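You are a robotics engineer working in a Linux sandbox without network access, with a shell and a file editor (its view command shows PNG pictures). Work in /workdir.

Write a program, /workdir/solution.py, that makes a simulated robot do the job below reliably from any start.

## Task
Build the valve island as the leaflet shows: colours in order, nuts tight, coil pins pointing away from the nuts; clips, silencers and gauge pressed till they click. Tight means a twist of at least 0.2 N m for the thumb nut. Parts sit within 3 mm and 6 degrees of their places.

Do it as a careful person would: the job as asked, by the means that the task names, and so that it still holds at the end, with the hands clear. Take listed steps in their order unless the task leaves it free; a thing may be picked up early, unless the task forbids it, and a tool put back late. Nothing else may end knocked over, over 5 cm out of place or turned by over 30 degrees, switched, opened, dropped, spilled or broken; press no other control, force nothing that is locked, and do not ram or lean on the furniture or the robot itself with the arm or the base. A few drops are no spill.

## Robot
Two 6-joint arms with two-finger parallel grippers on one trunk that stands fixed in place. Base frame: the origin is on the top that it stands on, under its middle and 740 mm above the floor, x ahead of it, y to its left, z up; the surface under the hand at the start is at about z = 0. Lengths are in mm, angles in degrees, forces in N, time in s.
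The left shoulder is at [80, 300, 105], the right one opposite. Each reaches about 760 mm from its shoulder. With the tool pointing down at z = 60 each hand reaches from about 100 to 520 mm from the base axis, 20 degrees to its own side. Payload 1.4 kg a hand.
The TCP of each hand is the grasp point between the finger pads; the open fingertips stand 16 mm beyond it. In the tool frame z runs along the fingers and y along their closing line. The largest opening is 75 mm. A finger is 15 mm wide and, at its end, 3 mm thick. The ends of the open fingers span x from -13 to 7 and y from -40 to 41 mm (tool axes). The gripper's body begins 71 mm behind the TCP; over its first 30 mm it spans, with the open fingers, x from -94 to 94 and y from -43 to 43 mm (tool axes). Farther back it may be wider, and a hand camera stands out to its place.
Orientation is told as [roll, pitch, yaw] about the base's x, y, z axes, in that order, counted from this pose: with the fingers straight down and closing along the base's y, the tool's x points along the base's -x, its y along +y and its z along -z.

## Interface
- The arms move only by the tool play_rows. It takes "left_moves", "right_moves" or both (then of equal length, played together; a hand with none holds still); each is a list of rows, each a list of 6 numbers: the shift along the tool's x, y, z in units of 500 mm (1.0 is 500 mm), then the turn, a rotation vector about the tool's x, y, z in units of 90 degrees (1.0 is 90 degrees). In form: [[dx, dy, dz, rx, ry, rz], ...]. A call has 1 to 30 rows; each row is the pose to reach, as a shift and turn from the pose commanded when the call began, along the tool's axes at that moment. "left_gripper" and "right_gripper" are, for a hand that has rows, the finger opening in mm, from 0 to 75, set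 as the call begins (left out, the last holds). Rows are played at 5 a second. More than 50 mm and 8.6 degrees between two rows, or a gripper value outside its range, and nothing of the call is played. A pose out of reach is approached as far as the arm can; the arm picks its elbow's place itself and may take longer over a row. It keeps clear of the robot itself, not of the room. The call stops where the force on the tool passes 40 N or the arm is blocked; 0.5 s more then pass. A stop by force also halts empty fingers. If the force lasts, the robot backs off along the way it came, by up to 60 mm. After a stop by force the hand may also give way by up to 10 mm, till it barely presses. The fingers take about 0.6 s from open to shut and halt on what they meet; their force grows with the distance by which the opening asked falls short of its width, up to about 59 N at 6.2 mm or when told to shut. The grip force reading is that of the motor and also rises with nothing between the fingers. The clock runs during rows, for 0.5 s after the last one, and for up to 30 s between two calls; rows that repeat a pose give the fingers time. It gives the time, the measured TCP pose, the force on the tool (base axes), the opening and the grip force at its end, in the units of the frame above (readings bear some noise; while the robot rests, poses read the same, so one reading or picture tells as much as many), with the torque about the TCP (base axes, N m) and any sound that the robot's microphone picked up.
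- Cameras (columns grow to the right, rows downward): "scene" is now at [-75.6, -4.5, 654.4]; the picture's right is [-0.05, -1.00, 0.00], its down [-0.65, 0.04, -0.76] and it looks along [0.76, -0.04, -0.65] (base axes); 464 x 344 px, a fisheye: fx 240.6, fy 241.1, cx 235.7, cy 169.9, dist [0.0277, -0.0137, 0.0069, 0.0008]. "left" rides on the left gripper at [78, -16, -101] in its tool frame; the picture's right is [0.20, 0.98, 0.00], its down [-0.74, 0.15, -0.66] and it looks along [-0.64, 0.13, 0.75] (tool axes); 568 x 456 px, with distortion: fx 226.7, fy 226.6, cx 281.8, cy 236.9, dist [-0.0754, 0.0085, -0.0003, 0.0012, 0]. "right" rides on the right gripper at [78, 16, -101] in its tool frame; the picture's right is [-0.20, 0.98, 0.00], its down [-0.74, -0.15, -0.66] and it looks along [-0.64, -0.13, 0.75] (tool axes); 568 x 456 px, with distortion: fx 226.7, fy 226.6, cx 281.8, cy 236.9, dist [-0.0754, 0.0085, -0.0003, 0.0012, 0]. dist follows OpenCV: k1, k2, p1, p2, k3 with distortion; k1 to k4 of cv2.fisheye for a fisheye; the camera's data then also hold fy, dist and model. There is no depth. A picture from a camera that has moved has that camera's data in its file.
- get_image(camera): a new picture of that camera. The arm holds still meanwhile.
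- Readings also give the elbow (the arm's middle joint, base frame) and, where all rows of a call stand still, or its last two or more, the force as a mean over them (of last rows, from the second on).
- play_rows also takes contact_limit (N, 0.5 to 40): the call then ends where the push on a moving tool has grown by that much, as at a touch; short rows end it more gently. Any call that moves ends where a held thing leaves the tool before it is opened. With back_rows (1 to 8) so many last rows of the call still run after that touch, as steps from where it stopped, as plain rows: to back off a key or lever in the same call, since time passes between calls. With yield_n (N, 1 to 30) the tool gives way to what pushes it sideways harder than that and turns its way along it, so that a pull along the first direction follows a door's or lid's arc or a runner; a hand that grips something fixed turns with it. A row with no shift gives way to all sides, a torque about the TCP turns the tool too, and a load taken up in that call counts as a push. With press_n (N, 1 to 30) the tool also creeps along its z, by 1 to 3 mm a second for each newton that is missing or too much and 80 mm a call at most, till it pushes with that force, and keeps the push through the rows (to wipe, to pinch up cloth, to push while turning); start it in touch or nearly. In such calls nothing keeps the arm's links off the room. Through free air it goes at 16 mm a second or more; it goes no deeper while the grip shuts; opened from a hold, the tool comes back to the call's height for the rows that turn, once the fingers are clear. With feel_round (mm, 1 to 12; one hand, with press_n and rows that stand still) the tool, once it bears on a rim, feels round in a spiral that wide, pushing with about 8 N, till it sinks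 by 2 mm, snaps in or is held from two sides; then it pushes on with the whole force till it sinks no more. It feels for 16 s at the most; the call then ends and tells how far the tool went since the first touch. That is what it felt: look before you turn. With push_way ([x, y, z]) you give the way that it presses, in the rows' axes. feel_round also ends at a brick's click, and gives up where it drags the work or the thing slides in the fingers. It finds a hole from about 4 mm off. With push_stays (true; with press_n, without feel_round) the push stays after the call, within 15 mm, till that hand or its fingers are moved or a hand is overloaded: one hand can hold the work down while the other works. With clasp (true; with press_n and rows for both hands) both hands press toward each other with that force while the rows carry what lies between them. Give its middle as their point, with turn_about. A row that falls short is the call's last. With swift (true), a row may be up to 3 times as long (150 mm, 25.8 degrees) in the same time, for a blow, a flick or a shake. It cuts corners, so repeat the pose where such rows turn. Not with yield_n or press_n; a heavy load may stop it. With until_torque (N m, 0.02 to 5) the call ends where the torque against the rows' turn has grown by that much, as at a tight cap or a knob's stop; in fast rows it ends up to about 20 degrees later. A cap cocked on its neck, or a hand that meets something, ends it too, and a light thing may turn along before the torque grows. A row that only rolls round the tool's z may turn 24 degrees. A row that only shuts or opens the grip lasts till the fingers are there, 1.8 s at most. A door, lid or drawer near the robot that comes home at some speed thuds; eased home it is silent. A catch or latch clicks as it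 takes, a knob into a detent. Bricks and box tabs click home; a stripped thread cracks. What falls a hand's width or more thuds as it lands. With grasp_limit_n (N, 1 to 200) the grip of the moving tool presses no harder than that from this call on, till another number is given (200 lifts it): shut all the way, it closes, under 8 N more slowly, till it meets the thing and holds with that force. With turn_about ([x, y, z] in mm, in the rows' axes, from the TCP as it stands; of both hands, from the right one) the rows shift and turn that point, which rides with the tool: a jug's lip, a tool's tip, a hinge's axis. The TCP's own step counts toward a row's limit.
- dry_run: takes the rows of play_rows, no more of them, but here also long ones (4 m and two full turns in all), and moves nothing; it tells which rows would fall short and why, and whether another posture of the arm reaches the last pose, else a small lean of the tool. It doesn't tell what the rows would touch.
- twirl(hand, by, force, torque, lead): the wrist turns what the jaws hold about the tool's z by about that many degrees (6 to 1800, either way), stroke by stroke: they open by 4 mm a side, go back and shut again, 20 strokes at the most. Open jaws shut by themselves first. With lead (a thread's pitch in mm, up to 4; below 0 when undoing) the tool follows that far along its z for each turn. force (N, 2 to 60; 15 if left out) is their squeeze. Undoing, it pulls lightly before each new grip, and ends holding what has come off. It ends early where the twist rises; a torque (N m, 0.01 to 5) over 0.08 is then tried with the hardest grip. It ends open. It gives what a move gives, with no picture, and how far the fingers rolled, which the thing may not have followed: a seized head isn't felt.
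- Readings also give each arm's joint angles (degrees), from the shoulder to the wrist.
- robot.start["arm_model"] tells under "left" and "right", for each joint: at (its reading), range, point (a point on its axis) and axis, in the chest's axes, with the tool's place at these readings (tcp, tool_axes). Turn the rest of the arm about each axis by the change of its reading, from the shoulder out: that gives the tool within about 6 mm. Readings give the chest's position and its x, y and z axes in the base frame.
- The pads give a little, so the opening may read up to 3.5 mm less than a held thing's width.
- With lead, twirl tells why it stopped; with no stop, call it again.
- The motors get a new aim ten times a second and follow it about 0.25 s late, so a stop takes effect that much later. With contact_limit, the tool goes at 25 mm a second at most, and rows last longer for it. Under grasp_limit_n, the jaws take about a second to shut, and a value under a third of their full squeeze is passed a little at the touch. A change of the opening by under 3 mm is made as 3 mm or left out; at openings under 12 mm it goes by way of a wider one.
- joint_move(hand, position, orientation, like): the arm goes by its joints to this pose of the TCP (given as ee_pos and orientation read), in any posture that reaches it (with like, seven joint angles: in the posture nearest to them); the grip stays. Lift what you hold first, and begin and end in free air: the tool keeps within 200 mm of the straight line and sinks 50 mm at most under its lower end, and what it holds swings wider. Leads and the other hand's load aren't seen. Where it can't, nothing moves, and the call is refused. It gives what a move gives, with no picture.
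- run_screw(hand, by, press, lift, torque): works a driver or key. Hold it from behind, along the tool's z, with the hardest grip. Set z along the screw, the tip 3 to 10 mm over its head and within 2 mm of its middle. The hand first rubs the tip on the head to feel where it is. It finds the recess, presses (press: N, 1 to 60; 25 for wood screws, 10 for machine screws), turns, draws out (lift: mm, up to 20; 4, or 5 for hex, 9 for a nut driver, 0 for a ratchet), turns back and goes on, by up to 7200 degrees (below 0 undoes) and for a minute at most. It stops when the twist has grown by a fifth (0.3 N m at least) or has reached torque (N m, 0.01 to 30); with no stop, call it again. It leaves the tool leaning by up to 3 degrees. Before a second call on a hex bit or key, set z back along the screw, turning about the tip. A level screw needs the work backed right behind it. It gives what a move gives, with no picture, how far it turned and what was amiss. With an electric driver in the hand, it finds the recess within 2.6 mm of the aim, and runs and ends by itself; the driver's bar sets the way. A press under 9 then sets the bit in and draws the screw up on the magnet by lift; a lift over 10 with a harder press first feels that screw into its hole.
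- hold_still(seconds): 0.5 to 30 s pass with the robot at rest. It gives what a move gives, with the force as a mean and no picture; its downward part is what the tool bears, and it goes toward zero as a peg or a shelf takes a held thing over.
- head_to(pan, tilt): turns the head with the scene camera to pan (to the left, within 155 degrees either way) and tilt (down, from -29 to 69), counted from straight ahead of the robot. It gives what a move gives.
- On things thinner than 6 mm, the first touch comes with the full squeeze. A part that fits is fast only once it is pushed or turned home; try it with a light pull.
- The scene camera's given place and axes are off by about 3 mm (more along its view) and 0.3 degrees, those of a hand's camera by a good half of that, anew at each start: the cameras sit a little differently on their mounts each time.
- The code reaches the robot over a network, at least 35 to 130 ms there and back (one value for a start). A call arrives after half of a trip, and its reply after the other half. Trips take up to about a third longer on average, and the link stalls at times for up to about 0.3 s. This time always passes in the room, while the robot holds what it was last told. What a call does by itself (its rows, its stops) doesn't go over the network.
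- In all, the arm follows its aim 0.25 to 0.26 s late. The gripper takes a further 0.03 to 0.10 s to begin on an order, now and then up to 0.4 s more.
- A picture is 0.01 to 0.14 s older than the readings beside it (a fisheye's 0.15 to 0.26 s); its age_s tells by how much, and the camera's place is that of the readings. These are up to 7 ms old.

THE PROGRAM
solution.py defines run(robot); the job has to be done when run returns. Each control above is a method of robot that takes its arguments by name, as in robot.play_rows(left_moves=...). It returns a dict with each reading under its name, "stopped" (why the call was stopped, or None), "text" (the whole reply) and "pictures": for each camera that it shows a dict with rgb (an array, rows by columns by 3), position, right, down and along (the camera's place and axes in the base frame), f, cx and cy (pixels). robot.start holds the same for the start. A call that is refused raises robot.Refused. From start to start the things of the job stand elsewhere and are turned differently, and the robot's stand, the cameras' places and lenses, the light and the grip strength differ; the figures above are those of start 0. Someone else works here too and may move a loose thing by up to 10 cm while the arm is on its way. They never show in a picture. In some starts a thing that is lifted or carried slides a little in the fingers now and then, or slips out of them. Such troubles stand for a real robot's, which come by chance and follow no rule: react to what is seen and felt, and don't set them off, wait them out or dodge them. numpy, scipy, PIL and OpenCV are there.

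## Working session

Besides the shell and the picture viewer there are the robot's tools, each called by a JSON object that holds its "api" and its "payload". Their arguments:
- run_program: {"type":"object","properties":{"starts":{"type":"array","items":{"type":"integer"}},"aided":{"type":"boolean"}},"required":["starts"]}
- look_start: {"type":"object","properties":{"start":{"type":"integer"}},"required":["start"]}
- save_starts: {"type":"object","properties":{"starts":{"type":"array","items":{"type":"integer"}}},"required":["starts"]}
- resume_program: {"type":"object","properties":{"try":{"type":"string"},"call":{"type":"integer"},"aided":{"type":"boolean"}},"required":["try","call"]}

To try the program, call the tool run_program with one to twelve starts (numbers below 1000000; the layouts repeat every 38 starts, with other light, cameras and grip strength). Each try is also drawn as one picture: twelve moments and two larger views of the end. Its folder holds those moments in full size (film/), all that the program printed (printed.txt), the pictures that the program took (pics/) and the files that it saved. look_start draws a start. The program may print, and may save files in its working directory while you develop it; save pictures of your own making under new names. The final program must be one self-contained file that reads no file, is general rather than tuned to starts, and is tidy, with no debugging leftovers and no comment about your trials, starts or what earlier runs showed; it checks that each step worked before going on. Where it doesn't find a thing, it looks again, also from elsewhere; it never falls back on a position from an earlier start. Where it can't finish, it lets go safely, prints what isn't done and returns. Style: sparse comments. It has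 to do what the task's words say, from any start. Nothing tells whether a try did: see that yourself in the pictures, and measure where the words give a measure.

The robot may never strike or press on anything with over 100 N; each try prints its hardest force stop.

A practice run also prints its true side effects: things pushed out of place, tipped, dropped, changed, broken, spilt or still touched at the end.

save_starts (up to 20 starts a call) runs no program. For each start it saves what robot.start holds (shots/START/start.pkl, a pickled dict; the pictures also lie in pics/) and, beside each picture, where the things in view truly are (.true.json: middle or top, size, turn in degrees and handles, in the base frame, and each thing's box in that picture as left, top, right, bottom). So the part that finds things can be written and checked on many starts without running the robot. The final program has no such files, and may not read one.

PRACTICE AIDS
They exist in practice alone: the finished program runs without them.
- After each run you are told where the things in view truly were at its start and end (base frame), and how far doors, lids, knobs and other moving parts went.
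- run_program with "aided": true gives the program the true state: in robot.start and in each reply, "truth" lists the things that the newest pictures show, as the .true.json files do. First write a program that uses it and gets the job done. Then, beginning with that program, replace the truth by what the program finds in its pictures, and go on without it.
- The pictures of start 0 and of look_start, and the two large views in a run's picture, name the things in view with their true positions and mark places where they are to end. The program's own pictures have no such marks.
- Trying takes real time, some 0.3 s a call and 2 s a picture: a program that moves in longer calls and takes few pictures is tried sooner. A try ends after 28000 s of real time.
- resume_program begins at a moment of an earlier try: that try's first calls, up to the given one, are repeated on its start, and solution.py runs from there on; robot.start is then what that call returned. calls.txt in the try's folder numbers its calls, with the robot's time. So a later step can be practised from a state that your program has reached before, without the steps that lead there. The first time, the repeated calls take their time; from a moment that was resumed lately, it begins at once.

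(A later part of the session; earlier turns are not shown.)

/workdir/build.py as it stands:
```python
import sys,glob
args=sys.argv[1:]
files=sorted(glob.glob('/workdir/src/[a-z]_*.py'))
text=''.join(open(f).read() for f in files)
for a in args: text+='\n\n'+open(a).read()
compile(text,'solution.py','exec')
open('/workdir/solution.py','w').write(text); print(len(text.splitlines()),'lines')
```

```bash
cd /workdir; python build.py; python lint.py | grep -v "unused local"; wc solution.py; cat an20.py; cat an55.py; cat x6.py; cat rec.py
```

```text
2476 lines
unused globals []
never read []
never set ['Refused', 'default_rng', 'get_image', 'head_to', 'hold_still', 'joint_move', 'normal', 'play_rows', 'start', 'suppress']
long lines []
  2476  15488 124949 solution.py
from an14 import *
Ms=pickle.load(open('man38.pkl','rb'))
class R0:
    Refused=KeyError
    def __init__(s,n): s.start=load(n)
lean=lambda s:round(np.degrees(np.arcsin(s.tool[2,0])))
def setup(n,cls=Handler):
    W=cls(R0(n)); v=W.scene(); W.origin=Ms[n]; W.furnish([v]); W.furniture[1:]=[(RAIL,Ms[n]@shift(116,-280))]; W.unseen*=0
    W.mat=np.array([[-40,Ms[n][0,3]+390],[Ms[n][1,3]-598,Ms[n][1,3]+598]])
    W.take_stock(v); T=[Part(KN[NAME[a]],0,P) for a,P in truth(n)]
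    for t in T:
        if t.kind is PLUG_SILENCER: t.pose=shift(*t.centre[:2])@rz(bearing(t.pose[:3,2]))@t.kind.rests[0]
    W.loose=T+[p for p in W.loose if p.quality>.5 and all(norm(p.centre-t.centre)>35 for t in T)]
    for a in W.arms: a.park=W.parking(a,45); a.reading=a.park.copy()
    return W
class Dry(Handler):
    s=''
    def travel(W,arm,q,opening=None,settle=False):
        Router(W,arm,(opening or arm.opening) if arm.part is None else arm.width).route(arm.q,q); arm.reading=q-arm.fault(q)
    def search(W,kind): raise Unfinished('-')
    def inspect(W,arm,part,like):
        arm.picture=lambda:None; W.look_at(arm,part.centre,like)
        for p in W.loose:
            if p is not part: p.seen_by=()
        part.seen_by={arm,*part.seen_by}
    def pick(W,part,st,rough):
        arm=st.arm; W.travel(arm,arm.solve(arm.over(st.tool,LIFT,True)),st.opening); W.loose.remove(part); arm.part,arm.in_hand,arm.width=part,inv(st.grip),st.width
        W.s+=f'{arm.name[0]}{lean(st)}'+(f'ROUGH{part.centre[:2].round()}'.replace(' ','') if rough else '')+(f'W{st.width:.0f}' if st.width!=part.kind.holds[0][2] else ''); return True
    def shove(W,arm,part):
        t0=time.time()
        for T,stroke in itertools.islice(shoves(W,arm,part),1):
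            W.travel(arm,arm.solve(arm.over(T,LIFT)),0.1); arm.opening=0.1; part.pose=shift(.85*stroke)@part.pose; q=arm.solve(arm.over(shift(stroke)@T,LIFT)); arm.reading=q-arm.fault(q); W.s+='SHOVE!%d,%d(%.0fs)'%(*stroke[:2],time.time()-t0); return True
    def lay_down(W,st,rest):
        arm=st.arm; W.travel(arm,arm.solve(shift(0,0,LIFT)@st.tool)); W.loose.append(Part(arm.part.kind,rest,st.part_pose)); arm.part=None; arm.opening=st.opening; W.s+='+'
if __name__=='__main__':
  for n in map(int,sys.argv[1:]):
    t0=time.time(); W=setup(n,Dry); out=[]
    try: W.clear_ahead(SEATS[0])
    except Trouble as e: W.s+='!'+str(e).replace(' ','_')
    if W.s: out.append('ASIDE:'+W.s)
    for k,seat in enumerate(SEATS):
        W.s=''; W.island=seat.island
        try:
            st=W.fetch(seat); W.travel(st.arm,st.arm.solve(shift(0,0,seat.travel+8)@st.tool)); st.arm.opening=st.opening
        except Unfinished: W.s+='-'
        except Trouble as e:
            W.s+='!'+str(e).replace(' ','_'); P=[p for p in W.loose if p.kind is seat.kind]
            if P: W.s+=str(P[0].centre[:2].round()).replace(' ',''); W.loose.remove(P[0])
        for a in W.arms: a.part=None
        if W.s and any(c in W.s for c in ('!','ROUGH','W')) or W.s.count('+')>1: out.append(f'{k}:'+W.s)
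        if any(Router(W,a,a.opening).space(a.q,Router(W,a,75).low)<-3 for a in W.arms):
            for a in W.arms: a.reading=a.park.copy()
    print(n,'%.0fs'%(time.time()-t0),' '.join(out),flush=True)
"""synthetic hard places"""
from an20 import *
D=pickle.load(open('lay.pkl','rb'))
def bare(n):
    W=Dry(R0(n)); M=W.origin=D[n][0]; W.furniture=[(LEAFLET,D[n][1]),(RAIL,M@shift(114,-280))]; W.unseen*=0
    W.mat=np.array([[-40,M[0,3]+390],[M[1,3]-598,M[1,3]+598]])
    for a in W.arms: a.park=W.parking(a,45); a.reading=a.park.copy()
    return W
def sample_case(seed):
    rng=np.random.default_rng(seed); n=int(rng.integers(38)); W=bare(n); si=int(rng.choice([3,3,7,11,11,15,16,17,17,18,18])); kind=SEATS[si].kind
    B=W.bodies(); rooms=[Room(hull(*b)) for b in (B[0],B[1],B[3],B[4])]; mode=rng.integers(3)
    while 1:
        x,y=rng.uniform(0,645),W.origin[1,3]+rng.uniform(-490,490); rest=int(rng.integers(kind.usual))
        if x<60 and rng.random()<.8: continue
        p=Part(kind,rest,shift(x,y)@rz(rng.uniform(0,360))@kind.rests[rest]); pts=apply(p.pose,kind.shape.rims[::2,0])*(1,1,0)+2*EZ
        d=np.array([r.distances(pts).min() for r in rooms]); r=min(norm([x-60,y-300]),norm([x-60,y+300]))
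        if (d>(14,5,12,17)).all() and r<630 and norm([x,y])>130 and (r<150,r>500,d[[0,2,3]].min()<45)[mode]: return W,n,si,p,d,r
def trial(seed):
    W,n,si,p,d,r=sample_case(seed); seat=SEATS[si]; W.loose=[p]; c=p.centre; yaw=bearing(p.pose[:3,2 if abs(p.pose[2,2])<.9 else 0]); t0=time.time(); ok=True
    try:
        W.clear_ahead(SEATS[0]); W.s+='|'; W.island=seat.island
        st=W.fetch(seat); W.travel(st.arm,st.arm.solve(shift(0,0,seat.travel+8)@st.tool))
    except (Trouble,Unfinished) as e: W.s+=' !'+str(e); ok=False
    print('ok ' if ok else 'BAD',seed,'n',n,'M',W.origin[:2,3].round(),si,p.kind.name,'r%d'%p.rest,c[:2].round(),'yaw %.0f'%yaw,'d',d.round(),'r %.0f'%r,W.s,'%.0fs'%(time.time()-t0),flush=True)
if __name__=='__main__':
    a=sys.argv[1:]
    for seed in (range(int(a[1]),int(a[2])) if a[0]=='r' else map(int,a)): trial(seed)
PATIENCE = 1150
_enter = Fitting.enter
def _dropping(s):
    arm, W = s.arm, s.world
    if s.seat in W.to_drop:
        W.to_drop.remove(s.seat)
        for _ in range(20):
            T = shift(W.rng.uniform(-45, 15), W.rng.uniform(-45, 45), W.rng.uniform(0, 25)) @ s.goal(s.seat.travel + 20)
            try:
                if arm.leeway(arm.solve(T)) > 3 and Router(W, arm, 75).space(arm.solve(T), Router(W, arm, 75).low) > 8:
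                    W.travel(arm, arm.solve(T)); break
            except Trouble: pass
        arm.grip(min(arm.width + 14, 75)); W.rise(arm, 30); arm.grip(0)
        raise Trouble('let fall at %s' % apply(inv(W.manifold) @ T @ arm.in_hand, (0, 0, 0)).round())
    _enter(s)
Fitting.enter = _dropping
def _loosely(s, left): s.arm.part = None
Fitting.screw = _loosely
_sits = Builder.sits
Builder.sits = lambda s, seat, pose: pose is not None if seat.kind is THUMB_NUT else _sits(s, seat, pose)
def run(robot):
    seed = int(abs(robot.start['right_ee_pos'][0]) * 10); W = Builder(robot); W.rng = np.random.default_rng(seed); mode = seed % 3
    order, drops = [([0, 1, 2, 3, 4, 5, 6, 7, 8, 9, 12, 16, 18], range(13)), ([0, 1, 2, 3, 8, 9, 10, 12, 13, 14, 11, 16, 17, 18, 4], range(4, 15)), ([16, 18, 17, 0, 1, 2, 3, 5, 6, 9, 13, 10, 14], (0, 1, 2, 5, 7, 8, 9, 10, 11, 12))][mode]
    SEATS[:] = [SEATS[i] for i in order]; island = MANIFOLD; W.to_drop = [SEATS[i] for i in drops]
    for seat in SEATS:
        seat.island = island; island = Shape(island.solids + [placed(seat.pose, solid) for solid in seat.kind.shape.solids])
    note('order', order); T('mode', mode); W.prepare()
    for kind in ((PLUG_SILENCER, COIL_CLIP), (PLUG_GAUGE,), ())[mode]:
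        for part in sorted([p for p in W.loose if p.kind is kind], key=lambda p: -p.quality)[:1]:
            try:
                arm, c = min(W.arms, key=lambda a: norm(part.centre - a.foot)), part.centre; W.inspect(arm, part, None)
                part = min(W.loose, key=lambda p: norm(p.centre - c)); W.shove(arm, part); T('expected', part.centre); W.inspect(arm, part, None); T('now', [p.centre.round() for p in W.loose if p.kind is kind])
            except Trouble: pass
    for seat in SEATS:
        W.island = seat.island
        try: W.mount(seat)
        except Unfinished as e: print('stopped at', seat.name, e); break
    W.withdraw()
import pickle as _pk, traceback as _tb, time as _time
NOTES, TRACE = [], []
class _Rec:
    def __init__(s, robot):
        s._r, s.log, s.Refused = robot, [], robot.Refused
        s.start = robot.start; s.log.append(('start', {}, s._pack(robot.start))); s.time = 0
    def _pack(s, o):
        o = dict(o)
        if o.get('pictures'): o['pictures'] = {k: {**p, 'rgb': cv2.imencode('.png', np.asarray(p['rgb']))[1]} for k, p in o['pictures'].items()}
        return o
    def __getattr__(s, name):
        f = getattr(s._r, name)
        def call(**k):
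            try: o = f(**k)
            except s.Refused as e:
                s.log.append((name, k, {'refused': str(e)})); T('REFUSED', name, str(e)[:150]); raise
            s.log.append((name, k, s._pack(o))); s.time = o.get('time', s.time)
            for l in o.get('text', '').splitlines():
                if l.startswith(('heard', 'stopped')) or 'out of reach' in l: T('  >', l.replace('out of reach, approached as far as the arm can', '')[:80])
            return o
        return call
def note(*a): NOTES.append((len(_REC.log),) + a)
def T(*a):
    f = lambda x: ('%.2f' % x if abs(x) < 1.5 else '%.1f' % x) if isinstance(x, (float, np.floating)) else '[' + ' '.join('%.1f' % v for v in x.ravel()) + ']' if isinstance(x, np.ndarray) else str(x)
    TRACE.append('%d #%d ' % (_REC.time, len(_REC.log) - 1) + ' '.join(map(f, a)))
def _wrap(cls, name, after=None, before=None):
    f = getattr(cls, name)
    def g(s, *a, **k):
        if before: before(s, *a, **k)
        try: r = f(s, *a, **k)
        except Exception as e:
            if not getattr(e, 'told', 0):
                if not isinstance(e, (Trouble, Unfinished)): T('ODD', _tb.format_exc())
                e.told = 1; T('TROUBLE', str(e)[:60], '<'.join(x.name for x in _tb.extract_tb(e.__traceback__)[::-1] if x.name != 'g')[:70])
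            raise
        if after: after(s, r, *a, **k)
        return r
    setattr(cls, name, g)
def _snap(W):
    arm = lambda a: dict(aim=a.aim, adrift=a.adrift, park=a.park, opening=a.opening, mount=a.mount)
    return dict(x=W.errors.x.copy(), P=W.errors.P.copy(), origin=W.origin, mat=W.mat, unseen=W.unseen.copy(), furniture=[p for _, p in W.furniture], arms=[arm(a) for a in W.arms],
                loose=[(KINDS.index(p.kind), p.rest, p.pose, p.quality, p.trust, p.failures) for p in W.loose])
def _restore(W, d, k):
    W.errors.x, W.errors.P, W.origin, W.mat, W.unseen = d['x'].copy(), d['P'].copy(), d['origin'], d['mat'], d['unseen'].copy()
    W.furniture = list(zip((LEAFLET, RAIL), d['furniture'])); W.island = SEATS[k].island; W.loose = []
    for a, e in zip(W.arms, d['arms']): a.__dict__.update(e)
    for kind, rest, pose, q, t, f in d['loose']:
        p = Part(KINDS[kind], rest, pose, q); p.trust, p.failures = t, f; W.loose.append(p)
_FITS = []
_wrap(Fit, '__init__', lambda s, r, *a, **k: (_FITS.append(s.score), _FITS.__delitem__(slice(0, -400))))
def _s0(s, *a, **k): del _FITS[:]
_wrap(World, 'sight', lambda s, r, v, *a, **k: setattr(v, 'score', max(_FITS[-3:], default=0.)), _s0)
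_wrap(World, 'sight_held', lambda s, r, v: setattr(v, 'held', max(_FITS, default=0.)), _s0)
_lean = lambda T_: int(round(np.degrees(np.arcsin(T_[2, 0]))))
def _pic(s, v): s.last = v; note('pic', s.name, v.pose, s.tcp, s.width)
_wrap(Arm, 'picture', _pic)
_wrap(Builder, 'prepare', lambda s, r: T('prepared', s.manifold[:2, 3], len(s.loose), 'weak', [p.kind.name for p in s.loose if p.quality < .4]))
_wrap(Builder, 'mount', lambda s, r, seat: T('DONE', seat.name, 'cpu %d' % _time.process_time()), lambda s, seat: (note('seat', SEATS.index(seat), _snap(s)), T('==', SEATS.index(seat), seat.name)))
_wrap(Builder, 'inspect', lambda s, r, arm, part, like: T(' inspect', arm.name, part.kind.name, part.centre[:2], [('%s r%d %.2f' % (p.kind.name, p.rest, p.quality)) for p in s.loose if p.seen_by]))
def _refit(s, r, v, part, *a): s.lastfit = r.score, gap(part.pose, r.pose)[:3]
_wrap(Builder, 'refit', _refit)
_wrap(Builder, 'grasp', lambda s, r, part, st, rough=False: T(' grasp', 'ok' if r else 'FAIL', st.arm.name, 'lean', _lean(st.tool), 'w', st.arm.width, st.width, st.opening, 'ROUGH' * rough, 'fit', *s.lastfit, 'off', gap(inv(st.grip), st.arm.in_hand)[:3] if r else ''))
_wrap(Builder, 'lay_down', lambda s, r, st, rest: T(' laid', st.part_pose[:2, 3], rest))
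for _n in ('search', 'set_aside', 'put_away', 'recover', 'take_again', 'look_on', 'relocate', 'shove'):
    _wrap(Builder, _n, None, lambda s, *a, _n=_n, **k: T(' +' + _n, getattr(getattr(a[0], 'kind', a[0]), 'name', '') if a else ''))
_wrap(Builder, 'fetch'); _wrap(Builder, 'fit'); _wrap(Builder, 'clear_ahead')
_wrap(Builder, 'find_on', lambda s, r, seat, v: (note('on', SEATS.index(seat), v.pose, s.manifold), T(' on', v.score, None if r is None else gap(s.manifold @ seat.pose, r))))
def _m0(s): s.h0, s.o0 = s.arm.in_hand, s.offset
def _m1(s, r):
    v = s.arm.last; note('measure', SEATS.index(s.seat), s.arm.name, v.pose, s.world.manifold, s.arm.tcp, s.arm.in_hand, s.arm.width)
    T('  m', v.score, v.held, s.offset, 'was', s.o0, 'slid', gap(inv(s.h0), inv(s.arm.in_hand))[[0, 2, 4]])
_wrap(Fitting, 'measure', _m1, _m0)
_wrap(Fitting, 'enter', None, lambda s: T(' enter', s.arm.name, 'lean', _lean(s.goal(0)), s.opening))
_wrap(Fitting, 'feel', lambda s, r, m, f: T('  felt', s.offset), lambda s, m, f: T('  feel', f, s.offset))
_wrap(Fitting, 'lower', lambda s, r: T('  lowered', s.offset))
_wrap(Fitting, 'press', lambda s, r: T('  pressed', s.arm.snapped, s.offset, [round(o[s.arm.name + '_force'][2]) for _, _, o in _REC.log[s.n0:]]), lambda s: setattr(s, 'n0', len(_REC.log)))
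_wrap(Fitting, 'sweep', lambda s, r: T('  sweep', np.array(r), s.yaw))
def _roll(s, r, to, h, *a, **k):
    if not hasattr(s, 'rolls'): s.rolls = []
    off = (inv(s.on_nut(to, h) @ DOWN) @ s.arm.tcp)[:3, 3]; s.rolls.append('%.0f/%.0f' % (norm(off[:2]), off[2]) + (':%.0f' % (100 * s.arm.twist) if a else ''))
_wrap(Fitting, 'turn', _roll); _wrap(Fitting, 'go_back', _roll); _wrap(Fitting, 'screw')
_wrap(Arm, 'jump', lambda s, r, q: T(' jump', s.name))
def _tight(s, r, idle):
    T('  rolls', ' '.join(s.rolls)); s.rolls = []
    T('  tight', r, idle, [round(100 * o[s.arm.name + '_wrist_torque'][2]) for _, _, o in _REC.log[s.n0 + 1:]], 'by', s.y0 - s.yaw)
_wrap(Fitting, 'tighten', _tight, lambda s, idle: s.__dict__.update(n0=len(_REC.log), y0=s.yaw))
_wrap(Finder, 'fallen', lambda s, r, kind, near, others: (note('fallen', KINDS.index(kind), near, s.view.pose, s.screens[0][1]), T('  fallen', kind.name, *((None,) if r is None else ('r%d' % r.rest, r.quality, r.centre, 'up', r.pose[2, :3])))))
_run = run
def run(robot):
    global _REC
    _REC = _Rec(robot); t = _time.time()
    try: _run(_REC)
    except Exception: T('CRASH', _tb.format_exc()); print(_tb.format_exc()[-200:])
    finally:
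        _pk.dump((_REC.log, NOTES), open('log.pkl', 'wb')); open('trace.txt', 'w').write('\n'.join(TRACE) + '\n')
        print('done', sum(' DONE' in l for l in TRACE), 'troubles', sum('TROUBLE' in l for l in TRACE), 'calls', len(_REC.log), 'real %.0f cpu %.0f' % (_time.time() - t, _time.process_time()))
```

```bash
cd /workdir; cat src/g_space.py src/h_arm.py
```

```text
# ---------------------------------------------------------------- clearances


def hull(shape, pose):
    """A shape's solids as rows of (frame, half sizes, is round)."""
    out = []
    for s in shape.blocks:
        low, high = s['corners'].min(0), s['corners'].max(0)
        if (high - low).min() > 0.5:
            out.append(slab(*zip(low, high), pose))
    for s in shape.rods:
        if s['length'] > 0.5:
            out.append(post(*apply(pose, [s['foot'], s['foot'] + s['axis'] * s['length']]), s['radius']))
    return out


def slab(x, y, z, T=np.eye(4)):
    spans = np.array([x, y, z], float)
    return T @ shift(spans.mean(1)), np.ptp(spans, axis=1) / 2, False


def post(a, b, radius):
    a, b = np.array([a, b], float)
    return shift((a + b) / 2) @ swing(EZ, b - a), np.array([radius, radius, norm(b - a) / 2]), True


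def outside(beyond):
    """The distance from a box, given how far a point is beyond its faces along each axis."""
    return np.sqrt((np.maximum(beyond, 0) ** 2).sum(-1)) + np.minimum(beyond.max(-1), 0)


class Room:
    """Obstacles, for distances from balls (rows of x, y, z, radius)."""

    def __init__(self, solids):
        self.frames, self.half, self.round = (np.array(column) for column in zip(*solids))

    def distances(self, points, which=slice(None)):
        frames, half = self.frames[which], self.half[which]
        local = np.abs((points[None] - frames[:, None, :3, 3]) @ frames[:, :3, :3])
        rods = self.round[which]
        local[rods, :, 0], local[rods, :, 1] = np.hypot(local[rods, :, 0], local[rods, :, 1]), 0
        return outside(local - half[:, None])

    def clearance(self, groups, enough=15.0):
        least = enough
        for balls in groups:
            middle = balls[:, :3].mean(0)
            reach = (norm(balls[:, :3] - middle, axis=1) + balls[:, 3]).max()
            near = np.flatnonzero(self.distances(middle[None])[:, 0] < reach + least)
            if len(near):
                least = min(least, (self.distances(balls[:, :3], near) - balls[:, 3]).min())
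        return least


def moved(T, balls):
    return np.c_[apply(T, balls[:, :3]), balls[:, 3]]


def beads(a, b, radius):
    count = int(norm(np.subtract(b, a)) / (0.7 * radius)) + 2
    return np.c_[np.linspace(a, b, count), np.full(count, radius)]


def finger_skin(levels, step):
    """Points on a finger of the +y side, shut."""
    out = []
    for z in levels:
        back = np.interp(z, (-64, -34, TIP), (-92, -48, -6.6))
        thick = np.interp(z, (-54.5, -12.3, TIP), (25.2, 7.6, 2.85))
        xs = np.linspace(back, 6.3, int((6.3 - back) / step) + 2)
        out += [(x, y, z, 0) for x in xs for y in np.linspace(0, thick, int(thick / step / 1.5) + 2)]
    return np.array(out)


SKINS = finger_skin(np.linspace(TIP, -20, 10), 4.0), finger_skin(np.linspace(-26, -70, 7), 8.0)
PALM = np.concatenate([beads((x, -30, -86), (x, 30, -86), 18) for x in (-80, -56, -32, -8)])


@functools.lru_cache(maxsize=64)
def hand_balls(side, width):
    """Fingertips, finger roots, and the body with its camera, in the tool's axes and with a margin."""
    groups = [np.concatenate([(skin + [0, width / 2, 0, margin]) * [1, s, 1, 1] for s in (-1, 1)])
              for skin, margin in zip(SKINS, (0, 1.5))]
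    camera = (84, -17 * side, -108)
    body = [PALM, beads((-44, 0, -125), (-44, 0, -166), 42), beads((0, 0, -125), camera, 14), [(*camera, 24)]]
    return groups + [np.concatenate(body) + [0, 0, 0, 4]]


def arm_balls(frames):
    elbow, wrist, hand = (frames[k][:3, 3] for k in (2, 3, 4))
    bend = apply(frames[2], (-60, 0, 20))
    return np.concatenate([beads(elbow, bend, 56), beads(bend, wrist, 42), beads(wrist, hand, 46),
                           beads(apply(frames[3], (35, 0, -30)), apply(frames[4], (45, 0, 0)), 38)])


def arm_solids(frames):
    foot = frames[0][:3, 3]
    return [slab((-46, 46), (-118, 118), (-105, -18), shift(foot)), post(foot - 50 * EZ, foot + 50 * EZ, 72),
            post(frames[1][:3, 3], apply(frames[1], (0, 0, 320)), 55),
            post(*apply(frames[2], [(-45, 0, -50), (-60, 0, 290)]), 58),
            slab((-135, 110), (-65, 65), (-270, 15), frames[6])]


OWN_BODY = (((0, 0, -105), (36, 109, 78), 0), ((4, 0, 0), (19, 8, 5), 45), ((20, 0, 150), (25, 30, 150), 5))


def own_clearance(side, qs, opening):
    """How far the hand is from its own arm's foot, shoulder and upper arm, for rows of joint angles."""
    halves = [(x, y + opening / 2, z, 0) for x, y, z in ((6, 7.5, 0), (-7, 7.5, 0), (6, 26.5, -60), (-50, 26.5, -55))]
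    halves = np.array(halves + [(-80, 46, -86, 15), (-20, 46, -86, 15)])
    balls = np.r_[halves, halves * (1, -1, 1, 1), [(90, -20, -128, 5), (66, -15, -112, 10), (-44, 0, -125, 38)]]
    qs, spots = qs * (side, 1, 1, 1, side, side) - (0, 0, 0, 180, 0, 0), apply(TOOL, balls[:, :3])
    gaps = []
    for k in range(5, -1, -1):
        turns = Rotation.from_rotvec(np.outer(-qs[:, k], np.eye(3)[AXES[k]]), degrees=True)
        spots = spots @ turns.as_matrix() + LINKS[k]
        for middle, half, rounding in OWN_BODY[k:k + 1]:
            gaps.append(outside(np.abs(spots - middle) - half) - rounding - balls[:, 3])
    return np.min(gaps, (0, 2))


def arm_screens(side, frames, width):
    """Bodies that stand for an arm in pictures taken from elsewhere."""
    ends = [(apply(frames[1], (0, 0, -20)), apply(frames[1], (0, 0, 310)), 46),
            (*apply(frames[2], [(0, 0, -45), (-60, 0, 70)]), 60), (*apply(frames[2], [(-60, 0, 0), (-60, 0, 290)]), 44),
            (apply(frames[3], (20, 0, 40)), apply(frames[4], (20, 0, -20)), 70),
            (*apply(frames[6], [(-44, 0, -160), (-44, 0, -62)]), 72),
            (*apply(frames[6], [(-10, 0, -108), (112, -20 * side, -104)]), 30)]
    links = Shape([rod(a, norm(b - a), radius, DARK, unit(b - a)) for a, b, radius in ends], 60)
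    return [(links, np.eye(4))] + [(finger_screen(round(width + d)), frames[6] @ shift(0, 0, 4)) for d in (-12, 0, 12)]


# ---------------------------------------------------------------- what the readings miss

OFFSET, SAG, SLACK, MOUNT, BASE = np.split(np.arange(24), [6, 9, 15, 21])
SCENE, PLACE = 48 + np.arange(6), 54 + np.arange(3)
SLACK_SPREAD = np.array([0.18, 0.11, 0.11, 0.15, 0.18, 0.18])


class Errors:
    """A Kalman filter: each arm's joint offsets, sag, slack, camera mount and base, the scene camera, the manifold."""

    def __init__(self):
        arm = np.r_[0.6, 0.7, 0.7, 2.5, 2, 2, 0.04, 0.08, 0.2, SLACK_SPREAD, 1.3, 1.3, 3, 0.2, 0.2, 0.2, 12, 7, 3]
        self.x = np.zeros(57)
        self.P = np.diag(np.r_[arm, arm, 2.5, 2.5, 5, 0.3, 0.3, 0.3, 15, 15, 1.5] ** 2)

    def loosen(self, which, kept):
        """Slack changes as the joints move."""
        self.x[which] *= kept
        self.P[which] *= kept
        self.P[:, which] *= kept
        self.P[which, which] += (1 - kept ** 2) * SLACK_SPREAD ** 2

    def expect(self, seen, which, spread):
        """How a pose seen(x) in a camera changes with the state, and its covariance."""
        H, base = np.zeros((6, len(self.x))), seen(self.x)
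        for k in which:
            H[:, k] = gap(base, seen(self.x + 0.01 * (np.arange(len(self.x)) == k))) * 100
        return H, H @ self.P @ H.T + np.diag(np.square(spread))

    def learn(self, H, before, step, after):
        gain = self.P @ H.T @ np.linalg.inv(before)
        self.x = self.x + gain @ step
        self.P = self.P - gain @ (before - after) @ gain.T


def weight_torques(q):
    """What the arm's weight puts on shoulder, elbow and wrist, in N m."""
    frames = chain(np.zeros(3), q)
    out = np.array([f[:3, 3] @ frames[0][:3, 0] for f in frames]) / 100
    centres = np.array([(out[1] + out[2]) / 2, (out[2] + out[3]) / 2, 0.8 * out[4] + 0.2 * out[6]])
    masses = np.array([1.5, 1.0, 1.4])
    return np.array([masses[k:] @ (centres[k:] - out[k + 1]) for k in range(3)])


# ---------------------------------------------------------------- the arms

FRICTION = np.array([0.5, 1.27, 1.25, 1.42, 1.2, 1.0])
DROOP = np.array([0.0, 0.21, 0.1, 0.12, 0.0, 0.0])
STIFFNESS = np.radians([80, 80, 80, 10, 10, 10])
QUIET_SHAKE = np.array([1, 1, -1, 1, -1, -1])
ROW_UNITS = np.array([500, 500, 500, 90, 90, 90])
FOLDED = 112


class Trouble(Exception):
    """A step didn't work and is to be tried afresh."""


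class Shortfall(Trouble):
    """The arm stopped short of a pose."""


class NoWay(Trouble):
    """The arm can't get to where it is wanted."""


class Unfinished(Exception):
    """The job can't go on."""


class Arm:
    """Poses and joint angles here are the estimated true ones, except for `reading`, `aim` and commands."""

    def __init__(self, robot, name, errors):
        self.robot, self.name, self.errors = robot, name, errors
        self.side, self.first = (1, 0) if name == 'left' else (-1, 24)
        self.foot = np.array([60.0, 300.0 * self.side, 105.0])
        self.reading, self.other, self.trim, self.snapped = None, None, np.zeros(6), False
        self.read(robot.start)
        self.lose_aim()
        self.opening = self.width
        self.mount = inv(chain(self.foot, self.reading)[6]) @ View(robot.start['pictures'][name]).pose
        self.part, self.in_hand, self.held_width, self.park = None, None, None, None
        self.misses, self.idle_twists = [], [0.15]

    def read(self, reply):
        self.note(pose_from(reply[self.name + '_ee_pos'], reply[self.name + '_orientation']))
        self.time, self.width = reply['time'], float(reply[self.name + '_width'])
        self.twist, self.joints = reply[self.name + '_wrist_torque'][2], list(reply[self.name + '_joint angles'])
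        self.snapped |= any(line.startswith('heard') and ('snap' in line or 'click' in line)
                            for line in reply['text'].splitlines())

    def lose_aim(self):
        """At the start and after any stop, the commanded pose is only known to be near the measured one."""
        self.aim, self.adrift = chain(self.foot, self.reading)[6], True

    def note(self, T):
        q = solve_joints(self.foot, T)
        if self.reading is not None:
            self.errors.loosen(self.first + SLACK, np.exp(-np.abs(q - self.reading).max() / 8))
        self.reading = q

    def fault(self, q, x=None):
        x = (self.errors.x if x is None else x)[self.first:]
        return x[OFFSET] + x[SLACK] + np.r_[0, (x[SAG] + (0.06, 0.13, 0.15)) * weight_torques(q), 0, 0]

    @property
    def q(self):
        return self.reading + self.fault(self.reading)

    @property
    def tcp(self):
        return self.tool(self.errors.x)

    def tool(self, x):
        return chain(self.foot + x[self.first + BASE], self.reading + self.fault(self.reading, x))[6]

    def camera(self, x):
        return nudge(self.tool(x) @ self.mount, x[self.first + MOUNT])

    def frames(self, q):
        return chain(self.foot + self.errors.x[self.first + BASE], q)

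    def solve(self, T):
        return solve_joints(self.foot + self.errors.x[self.first + BASE], T)

    def leeway(self, q, opening=75):
        """Degrees left to the nearest joint limit, or till the folded arm would meet itself."""
        both = np.stack([q, q - self.errors.x[self.first + OFFSET]])
        left = np.nan_to_num(np.minimum(both - LOWEST, HIGHEST - both).min(-1), nan=-99.0)
        folded = (both[..., 2] > FOLDED) & (left > -5)
        if folded.any():
            left[folded] = np.minimum(left[folded], own_clearance(self.side, both[folded], opening) / 2 - 2)
        return left.min(0)

    def over(self, T, height, reaching=False):
        """Poses from which the hand comes down to these; aslant next to the robot itself and when reaching far."""
        spot, closing, raised = T[..., :3, 3] * (1, 1, 0), T[..., :3, 1], T.copy()
        outward = spot - self.foot * (1, 1, 0)
        distance = norm(outward, axis=-1)
        share = np.clip((140 - distance) / 60, 0, 1) - reaching * np.clip((distance - 590) / 45, 0, 1)
        slant = unit(outward) * share[..., None]
        slant += unit(spot) * np.clip((115 - norm(spot, axis=-1, keepdims=True)) / 35, 0, 1)
        slant -= closing * (closing * slant).sum(-1, keepdims=True)
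        raised[..., :3, 3] += np.asarray(height)[..., None] * (EZ + slant)
        return raised

    def missed(self, T):
        """How often a step has failed from about these poses."""
        offs = [(inv(miss) @ T - np.eye(4))[:, :3] for miss in self.misses]
        return sum((norm(off[..., 3], axis=1) < 25) & (norm(off[..., :3], axis=(1, 2)) < 0.3) for off in offs)

    def load(self):
        return [] if self.part is None else [(self.part.kind.shape, self.tcp @ self.in_hand)]

    def picture(self):
        view = View(self.robot.get_image(camera=self.name)['pictures'][self.name])
        self.note(view.pose @ inv(self.mount))
        view.blind[322:] = 1
        view.camera, view.states, view.arm = self.camera, self.first + np.arange(24), self
        view.pose = self.camera(self.errors.x)
        return view

    def command(self, q):
        return q - self.fault(q - self.fault(q)) - DROOP + self.trim

    def jump(self, q):
        """Goes by the joints, which also tells where the command stands."""
        self.trim = np.zeros(6)
        T = chain(self.foot, np.clip(self.command(q), LOWEST + 1, HIGHEST - 1))[6]
        try:
            reply = self.robot.joint_move(hand=self.name, position=T[:3, 3].tolist(), orientation=orientation_of(T),
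                                          like=self.joints)
        except self.robot.Refused:
            return
        self.aim, self.adrift = T, False
        self.heed(reply)

    def heed(self, reply):
        self.read(reply)
        if reply['stopped']:
            self.lose_aim()
            self.other.lose_aim()
            raise Trouble(reply['stopped'])
        if 'out of reach' in reply['text']:
            self.lose_aim()
            raise Shortfall(f'the {self.name} arm fell short')

    def play(self, commands, grip=None, **options):
        """Plays joint commands, five a second."""
        if not np.isfinite(commands).all():
            raise Trouble('a pose is out of reach')
        poses, commands = [self.aim], np.clip(commands, LOWEST + 0.4, HIGHEST - 0.4)
        opening = self.width if grip is None else max(grip, 20)
        for _ in range(10 * (commands[:, 2].max() > FOLDED)):
            commands[:, 2] -= 0.4 * (own_clearance(self.side, commands, opening) < 5)
        for q in commands:
            step = gap(poses[-1], chain(self.foot, q)[6])
            count = int(max(norm(step[:3]) / 49, norm(step[3:]) / 8.4) / (3 if options.get('swift') else 1)) + 1
            poses += [nudge(poses[-1], step * k / count) for k in range(1, count + 1)]
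        if grip is not None:
            self.opening = options[self.name + '_gripper'] = float(np.clip(grip, 0, 75))
        for k in range(0, len(poses) - 1, 30):
            rows = [(gap(poses[k], T) / ROW_UNITS).tolist() for T in poses[k + 1:k + 31]]
            self.heed(self.robot.play_rows(**{self.name + '_moves': rows}, **options))
        self.aim = poses[-1]

    def line(self, T, q=None):
        """Joint angles along a straight line to T."""
        A = self.tcp if q is None else self.frames(q)[6]
        step = gap(A, T)
        count = int(max(norm(step[:3]) / 10, norm(step[3:]) / 4)) + 1
        return self.solve(np.array([nudge(A, step * k / count) for k in range(count + 1)]))

    def paced(self, path, speed):
        """A path as rows that start and stop gently."""
        leeway = self.leeway(path, 0)
        if not np.isfinite(path).all() or leeway.min() < min(leeway[0] - 1.5, -3):
            raise Trouble('a pose is out of reach')
        poses = [self.frames(q)[6] for q in path]
        steps = np.array([gap(a, b) for a, b in zip(poses, poses[1:])])
        way = np.r_[0, np.cumsum(np.maximum(norm(steps[:, :3], axis=1) / 44, norm(steps[:, 3:], axis=1) / 7.5) + 1e-6)]
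        count = int(way[-1] / speed + 2.3)
        pace = np.minimum(np.minimum(np.arange(count) + 0.6, count - 0.65 - np.arange(count)) / 1.4, 1)
        at = np.cumsum(pace) / pace.sum() * way[-1]
        return list(np.array([np.interp(at, way, column) for column in path.T]).T)

    def led(self, rows):
        """Commands that run ahead of each joint by its friction."""
        out, lead, last = [], np.zeros(6), self.q
        for q in rows:
            lead = np.clip(lead + (q - last) * 8, -1, 1)
            out.append(self.command(q) + lead * FRICTION)
            last = q
        return out

    def shaken(self, q, sizes=(1.5, 1.25, 1.0, 0.75)):
        """A dying shake of the joints, which frees them and hardly moves the TCP."""
        centre, swings = self.command(q), np.repeat([(-1) ** k * size for k, size in enumerate(sizes)], 2)
        return [centre + size * FRICTION * QUIET_SHAKE for size in swings] + [centre]

    def follow(self, *paths, speed=1.0, grip=None, settle=False):
        rows = [q for path in paths if len(path) > 1 for q in self.paced(path, speed)]
        self.play(self.led(rows) + (self.shaken(rows[-1]) if settle else []), grip)
        if settle:
            self.learn_trim(rows[-1])

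    def learn_trim(self, q):
        self.trim = np.clip(self.trim + 0.6 * np.clip(q - self.q, -0.8, 0.8), -1.5, 1.5)

    def settle(self, T, sideways, upward, tries=2):
        q = self.solve(T)
        for _ in range(tries):
            off = (self.tcp - T)[:3, 3]
            if norm(off[:2]) < sideways and abs(off[2]) < upward:
                break
            self.play(self.shaken(q))
            self.learn_trim(q)

    def give(self, q, force, point=(0, 0, 0), torque=(0, 0, 0)):
        """How far to command beyond q for a push (base axes) at a point of the tool."""
        frames = self.frames(q)
        torque = np.array(torque) + np.cross(frames[6][:3, :3] @ point, force) / 1000
        return jacobian(frames).T @ np.r_[np.degrees(force) / 1000, torque] / STIFFNESS

    def grip(self, width, force=200):
        self.play([self.command(self.q)] * (3 if force > 60 else 6), width, grasp_limit_n=force)

    @property
    def holds(self):
        return self.part is not None and self.width > max(self.held_width - 14, 4)
```

```bash
cd /workdir; cat src/j_world.py src/n_job.py
```

```text
# ---------------------------------------------------------------- the workplace

FIT_NOISE = (0.15, 0.15, 0.15, 0.05, 0.05, 0.05)


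class World:
    """What is known of the workplace, and the looking that keeps it so."""

    def __init__(self, robot):
        self.robot, self.errors, self.setbacks = robot, Errors(), (Trouble, robot.Refused, ValueError, cv2.error)
        self.arms = [Arm(robot, name, self.errors) for name in ('left', 'right')]
        self.arms[0].other, self.arms[1].other = self.arms[::-1]
        self.loose, self.island, self.furniture, self.origin, self.mat = [], MANIFOLD, [], None, None
        self.unseen, self.dropped, self.last_seen = np.ones(len(SPOTS)), None, None
        self.inspected, self.refuted = [], []

    def place(self, x):
        return self.origin @ shift(*x[PLACE[:2]]) @ rz(x[PLACE[2]])

    @property
    def manifold(self):
        return self.place(self.errors.x)

    @property
    def to_fill(self):
        return [seat for seat in SEATS if len(seat.island.solids) >= len(self.island.solids)]

    @property
    def doubtful(self):
        return [part for part in self.loose if part.quality < 0.5]

    def candidates(self, kind, least):
        """The parts of a kind worth trying. Finds count less where a close look has shown nothing, or grips fail."""
        return [part for part in self.loose if part.kind is kind and part.quality - 0.06 * part.failures
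                - 0.1 * sum(norm(part.centre - spot) < 24 for spot in self.refuted) > least]

    def bodies(self):
        feet = [(LEAFLET_FOOT, pose @ inv(LEAFLET_LEAN)) for shape, pose in self.furniture if shape is LEAFLET]
        return [(self.island, self.manifold), (STAND, np.eye(4)), *self.furniture, *feet]

    def solids(self, without=(), island=None):
        (_, far), (right, left) = self.mat
        bounds = [slab((far, far + 200), (-1500, 1500), (0, 900)), slab((-500, far), (right - 200, right), (0, 900)),
                  slab((150, far), (left, left + 700), (0, 110)), post((-8, 0, 0), (-33, 0, 330), 54)]
        bodies = [(island or self.island, self.manifold), *self.bodies()[1:]]
        bodies += [part.body for part in self.loose if part not in without]
        return bounds + [solid for body in bodies for solid in hull(*body)]

    def room_for(self, arm, island=None):
        return Room(self.solids(island=island) + arm_solids(arm.other.frames(arm.other.q)))

    def screens(self, view):
        """The known bodies that may hide things in a view."""
        bodies = self.bodies()
        for arm in self.arms:
            if arm is view.arm:
                bodies += [(finger_screen(round(arm.width)), arm.tcp)] + arm.load()
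            else:
                bodies += arm_screens(arm.side, arm.frames(arm.q), arm.width)
        return bodies

    def scene(self, pan=None, tilt=None):
        reply = self.robot.start
        if pan is not None:
            self.robot.head_to(pan=pan, tilt=tilt)
            self.robot.hold_still(seconds=0.5)
            reply = self.robot.get_image(camera='scene')
        view = View(reply['pictures']['scene'])
        given = view.pose
        view.camera, view.states, view.arm = lambda x: nudge(given, x[SCENE]), SCENE, None
        view.pose = view.camera(self.errors.x)
        return view

    def sight(self, view, shape, pose_of, states, others=(), least=0.55, wide=True, silhouette=False):
        """Learns from where a view shows a body whose pose follows from the state. Tells if it was seen."""
        errors = self.errors
        guess = pose_of(errors.x)
        H, before = errors.expect(lambda x: inv(view.camera(x)) @ pose_of(x), states, FIT_NOISE)
        A = np.array([view.pixels(apply(nudge(guess, 0.01 * e), shape.middle)) for e in np.r_[np.eye(6), [[0] * 6]]])
        A = (A[:6] - A[6]).T * 100
        weights = np.linalg.inv(A @ before @ A.T + np.eye(2))
        offsets = [d for d in 8.0 * (np.argwhere(np.ones((15, 15))) - 7) if d @ weights @ d <= 3 * 3 * wide]
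        starts = [nudge(guess, before @ A.T @ weights @ d) for d in offsets]
        if len(starts) > 3:
            rough = sorted((Fit(view, shape, guess, before, others, (6, 4), s) for s in starts), key=lambda f: -f.score)
            starts = [fit.pose for fit in rough[:3]]
        fit = max((Fit(view, shape, guess, before, others, start=s, silhouette=silhouette) for s in starts),
                  key=lambda f: f.score)
        if fit.score < least or fit.count < 40:
            return False
        errors.learn(H, before, gap(guess, fit.pose), np.linalg.inv(fit.info) if len(offsets) == 1 else before)
        view.pose = view.camera(errors.x)
        return len(offsets) == 1 or self.sight(view, shape, pose_of, states, others, least, False, silhouette)

    def sight_island(self, view):
        others = self.screens(view)[1:] + [part.body for part in self.loose]
        return self.sight(view, self.island, self.place, np.r_[view.states, PLACE], others)

    def unsettle(self, shifted, turned):
        """The manifold stands loose and may have been pushed."""
        self.errors.P[PLACE, PLACE] += np.square([shifted, shifted, turned])

    def follow_island(self, view):
        if not self.sight_island(view):
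            self.unsettle(8, 3)
            if not self.sight_island(view):
                raise Trouble('the manifold is not where it was')

    def sight_fingers(self, view):
        arm = view.arm
        return self.sight(view, fingers(round(arm.width, 1)), arm.tool, arm.first + MOUNT, least=0.45, wide=False,
                          silhouette=True)

    def sight_held(self, view):
        """Measures how the part lies in the fingers."""
        arm = view.arm
        others = [(finger_screen(round(arm.width)), arm.tcp), (self.island, self.manifold)]
        spread = spread_about(inv(arm.in_hand) @ shift(0, 0, 8), (3, 0.2, 3, 0.5, 4, 0.7))
        guess = arm.tcp @ arm.in_hand
        fit = Fit(view, arm.part.kind.shape, guess, spread, others)
        for enough, leans in ((0.62, (-16, 0, 16)), (0.5, (-48, -32, 32, 48))):
            if fit.score < enough:
                starts = [arm.tcp @ shift(x, 0, 8 + z) @ ry(a) @ shift(0, 0, -8) @ arm.in_hand
                          for x, z, a in itertools.product((-6, 0, 6), (0, 6), leans)]
                fit = max([fit] + [Fit(view, arm.part.kind.shape, s, spread, others) for s in starts],
                          key=lambda f: f.score)
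        if fit.score > 0.4:
            arm.in_hand = inv(arm.tcp) @ fit.pose
        return fit.score > 0.4

    def refit(self, view, part, along=4.0):
        """Measures anew a part that lies about where it was seen."""
        others = self.screens(view) + [p.body for p in self.loose if p is not part]
        return Fit(view, part.kind.shape, part.pose, lying_spread(part.kind, part.pose, along, 1.5, 0.3, 6), others)

    def refurnish(self, view):
        """Measures the leaflet and the rail anew where a hand's picture shows enough of them."""
        for k, (shape, pose) in enumerate(self.furniture * (not view.fisheye)):
            others = [body for body in self.screens(view) if body[0] not in (shape, LEAFLET_FOOT)]
            spread = spread_about(inv(pose) @ shift(pose[:3, 3]), (8, 8, 0.5, 0.1, 0.2, 1))
            fit = Fit(view, shape, pose, spread, others)
            if fit.count > 40 and fit.score < 0.8:
                starts = [shift(x, y) @ pose for x, y in itertools.product((-14, 0, 14), repeat=2) if x or y]
                fit = max([fit] + [Fit(view, shape, start, spread, others, (5, 3, 2)) for start in starts],
                          key=lambda f: f.score * min(f.count, fit.count))
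            if fit.score > 0.65 and fit.count > 40:
                self.furniture[k] = shape, fit.pose

    def by_island(self, point):
        return (np.abs(apply(inv(self.manifold), point)[:2]) < (150, 250)).all()

    def take_stock(self, view, near=None, within=np.inf, any_way=False):
        """Brings the list of loose parts up to date with a view."""
        self.refurnish(view)
        on_top = self.dropped is not None and near is not None and self.by_island(near) and self.sight_island(view)
        finder = Finder(view, self.screens(view), self.mat, 2000 if view.fisheye else 460)
        taken = Room([solid for body in self.bodies()[1:] for solid in hull(*body)])
        kinds = [kind for kind in KINDS if any(seat.kind is kind for seat in self.to_fill)]
        self.loose = [part for part in self.loose if part.kind in kinds]
        found = [part for part in finder.parts(kinds, near, within, any_way)
                 if part.quality > 0.7 or taken.distances(part.centre[None] * (1, 1, 0)).min() > 4]
        for part in found:
            part.trust = part.quality * (1.0 if part.distance < 340 else 0.6) * min(finder.sees(part) + 0.4, 1)
        fallen = on_top and finder.fallen(self.dropped, near, [part.body for part in found if part.quality > 0.7])
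        if fallen:
            found = [part for part in found if not nearest(finder.cover(fallen), view.pixels(part.centre))] + [fallen]
        for old in list(self.loose):
            rivals = [part for part in found if norm(part.centre - old.centre) < 24]
            asked = near is None or norm(old.centre[:2] - near[:2]) < within
            if any(old.trust > 1.3 * part.trust for part in rivals):
                found = [part for part in found if part not in rivals]
            elif rivals or (asked and finder.sees(old) > (0.9 if view.fisheye else 0.6)):
                self.loose.remove(old)
        self.loose += found
        pixels = view.pixels(SPOTS)
        shown = view.inside(pixels) & (nearest(finder.clear, pixels) > 0)
        if near is not None:
            shown &= norm(SPOTS[:, :2] - near[:2], axis=1) < within
        self.unseen[shown] *= 0.4 if view.fisheye else 0.05
        return found


# ---------------------------------------------------------------- the job


class Builder(Handler):
    def find_on(self, seat, view):
        """Where a view shows a part of the right kind on a seat or on its way down to it, or None."""
        self.follow_island(view)
        home, others, best = self.manifold @ seat.pose, self.screens(view), None
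        for yaw, height in itertools.product((0,) if seat.kind.turned else (0, -14, 14), np.arange(0, seat.travel, 5)):
            guess = home @ shift(seat.mouth) @ rz(yaw) @ shift(np.subtract((0, 0, height), seat.mouth))
            fit = Fit(view, seat.kind.shape, guess, (1, 1, 3, 1.5, 1.5, 4), others)
            best = fit if best is None or fit.score > best.score + 0.03 else best
            if best.score > 0.75:
                break
        off = gap(home, best.pose)
        return best.pose if best.score > 0.5 and norm(off[:2]) < 3 + 0.5 * abs(off[5]) else None

    def look_on(self, seat):
        """Like find_on, from a few sides."""
        target = apply(self.manifold @ seat.pose, seat.kind.shape.middle)
        arm = min(self.arms, key=lambda a: norm(target - a.foot))
        for yaw in (0, 60):
            like = rz(bearing(target - arm.foot) + yaw * (1 if arm.side < 0 else -1)) @ ry(-10) @ DOWN
            view = self.look_at(arm, target, like, 210)
            pose = self.find_on(seat, view)
            if pose is not None:
                return pose
        self.take_stock(view, target, 140, any_way=True)
        return None

    def sits(self, seat, pose):
        off = np.full(6, np.inf) if pose is None else gap(self.manifold @ seat.pose, pose)
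        return norm(off[:2]) < 2.5 and abs(off[2]) < 2.7 and norm(off[3:5 if seat.kind.turned else 6]) < 4.5

    def take_again(self, seat, pose):
        """Grips from above a part that stands on its seat."""
        upright = shift(pose[:3, 3]) @ rz(bearing(pose[:3, 0]))
        part = Part(seat.kind, 0, upright)
        part.failures = 3
        plan = Plan(self, part, seat, DIRECT)
        if plan.pick:
            self.make_room(plan.pick.arm.other)
            self.travel(plan.pick.arm, plan.pick.arm.solve(shift(0, 0, LIFT) @ plan.pick.tool), plan.pick.opening)
            self.follow_island(plan.pick.arm.picture())
        if not (plan.pick and self.grasp(part, plan.pick)):
            raise Trouble(f'the {seat.name} could not be gripped again')
        return Fitting(self, seat, plan.pick if seat.kind.turned else plan.place)

    def fit(self, seat, pose):
        """Fits a part, which may be on its seat already at this pose."""
        left = THREAD if pose is None else gap(self.manifold @ seat.pose, pose)[2] - 1
        if pose is None:
            stance = self.fetch(seat)
            stance.arm.misses.append(stance.tool)
            fitting = Fitting(self, seat, stance)
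            fitting.enter()
            stance.arm.misses.pop()
            if seat.kind in PUSH_FITS and fitting.too_slanted:
                fitting.arm.follow(fitting.arm.line(fitting.goal(2)), speed=0.15, settle=True)
                fitting.release()
                pose = self.find_on(seat, fitting.arm.picture())
                if pose is None:
                    raise Trouble(f'the {seat.name} did not stay in')
        if pose is not None:
            fitting = self.take_again(seat, pose)
        try:
            if pose is not None:
                fitting.measure()
            if seat.kind is THUMB_NUT:
                fitting.screw(left)
            elif seat.kind in PUSH_FITS:
                fitting.press()
            else:
                fitting.lower()
        finally:
            fitting.release()
        if not (self.sits(seat, self.find_on(seat, fitting.arm.picture())) or self.sits(seat, self.look_on(seat))):
            raise Trouble(f'the {seat.name} is not in its place')

    def relocate(self):
        """Finds the manifold with the head, in case it was pushed."""
        view = self.scene(bearing(self.manifold[:3, 3]), 55)
        poses = [self.manifold] + guess_poses(view, self.island, DECK, range(-30, 31, 5))
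        fit = max((Fit(view, self.island, pose, [15, 15, 1, 0.1, 0.1, 5], self.screens(view)[1:], (4, 3, 2, 1.5, 1.5))
                   for pose in poses), key=lambda f: f.score)
        off = gap(self.manifold, fit.pose)
        if fit.score > 0.55 and (norm(off[:2]) > 6 or abs(off[5]) > 2.5):
            self.origin = shift(*fit.pose[:2, 3]) @ rz(bearing(fit.pose[:3, 0]))
            self.errors.x[PLACE] = self.errors.P[PLACE] = self.errors.P[:, PLACE] = 0
            self.unsettle(5, 1.5)

    def recover(self):
        """Empties the hands, parks them, and looks for what has moved or fallen."""
        for arm in self.arms:
            if arm.part is not None:
                arm.play([arm.command(arm.q)] * 2)
            if arm.holds:
                self.rise(arm, 55)
                self.put_away(arm)
            elif arm.part is not None:
                arm.part, below = None, arm.tcp[:3, 3] * (1, 1, 0)
                self.take_stock(self.look_at(arm, below, distance=300), below, any_way=True)
        for arm in self.arms:
            self.make_room(arm)
        self.relocate()

    def mount(self, seat):
        if all(later.kind is not self.dropped for later in SEATS[SEATS.index(seat):]):
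            self.dropped = None
        for attempt in range(8):
            try:
                if attempt:
                    self.dropped = next((arm.part.kind for arm in self.arms if arm.part is not None), seat.kind)
                    self.recover()
                if seat in (SEATS[0], SEATS[8]):
                    self.clear_ahead(seat)
                self.fit(seat, self.look_on(seat) if attempt else None)
                return
            except self.setbacks as trouble:
                reason = trouble
        raise Unfinished(reason)

    def withdraw(self):
        for arm in self.arms * 2:
            try:
                if arm.holds:
                    self.put_away(arm)
                arm.part = None
                if arm.park is not None:
                    self.make_room(arm)
            except self.setbacks:
                continue


def run(robot):
    builder, left = Builder(robot), list(SEATS)
    try:
        builder.prepare()
        while left:
            builder.mount(left[0])
            left.pop(0)
            builder.island = left[0].island if left else FINISHED
    except (Unfinished, *builder.setbacks) as reason:
        print(f'Stopped: {reason}. Not done: {", ".join(seat.name for seat in left)}.')
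    builder.withdraw()
```

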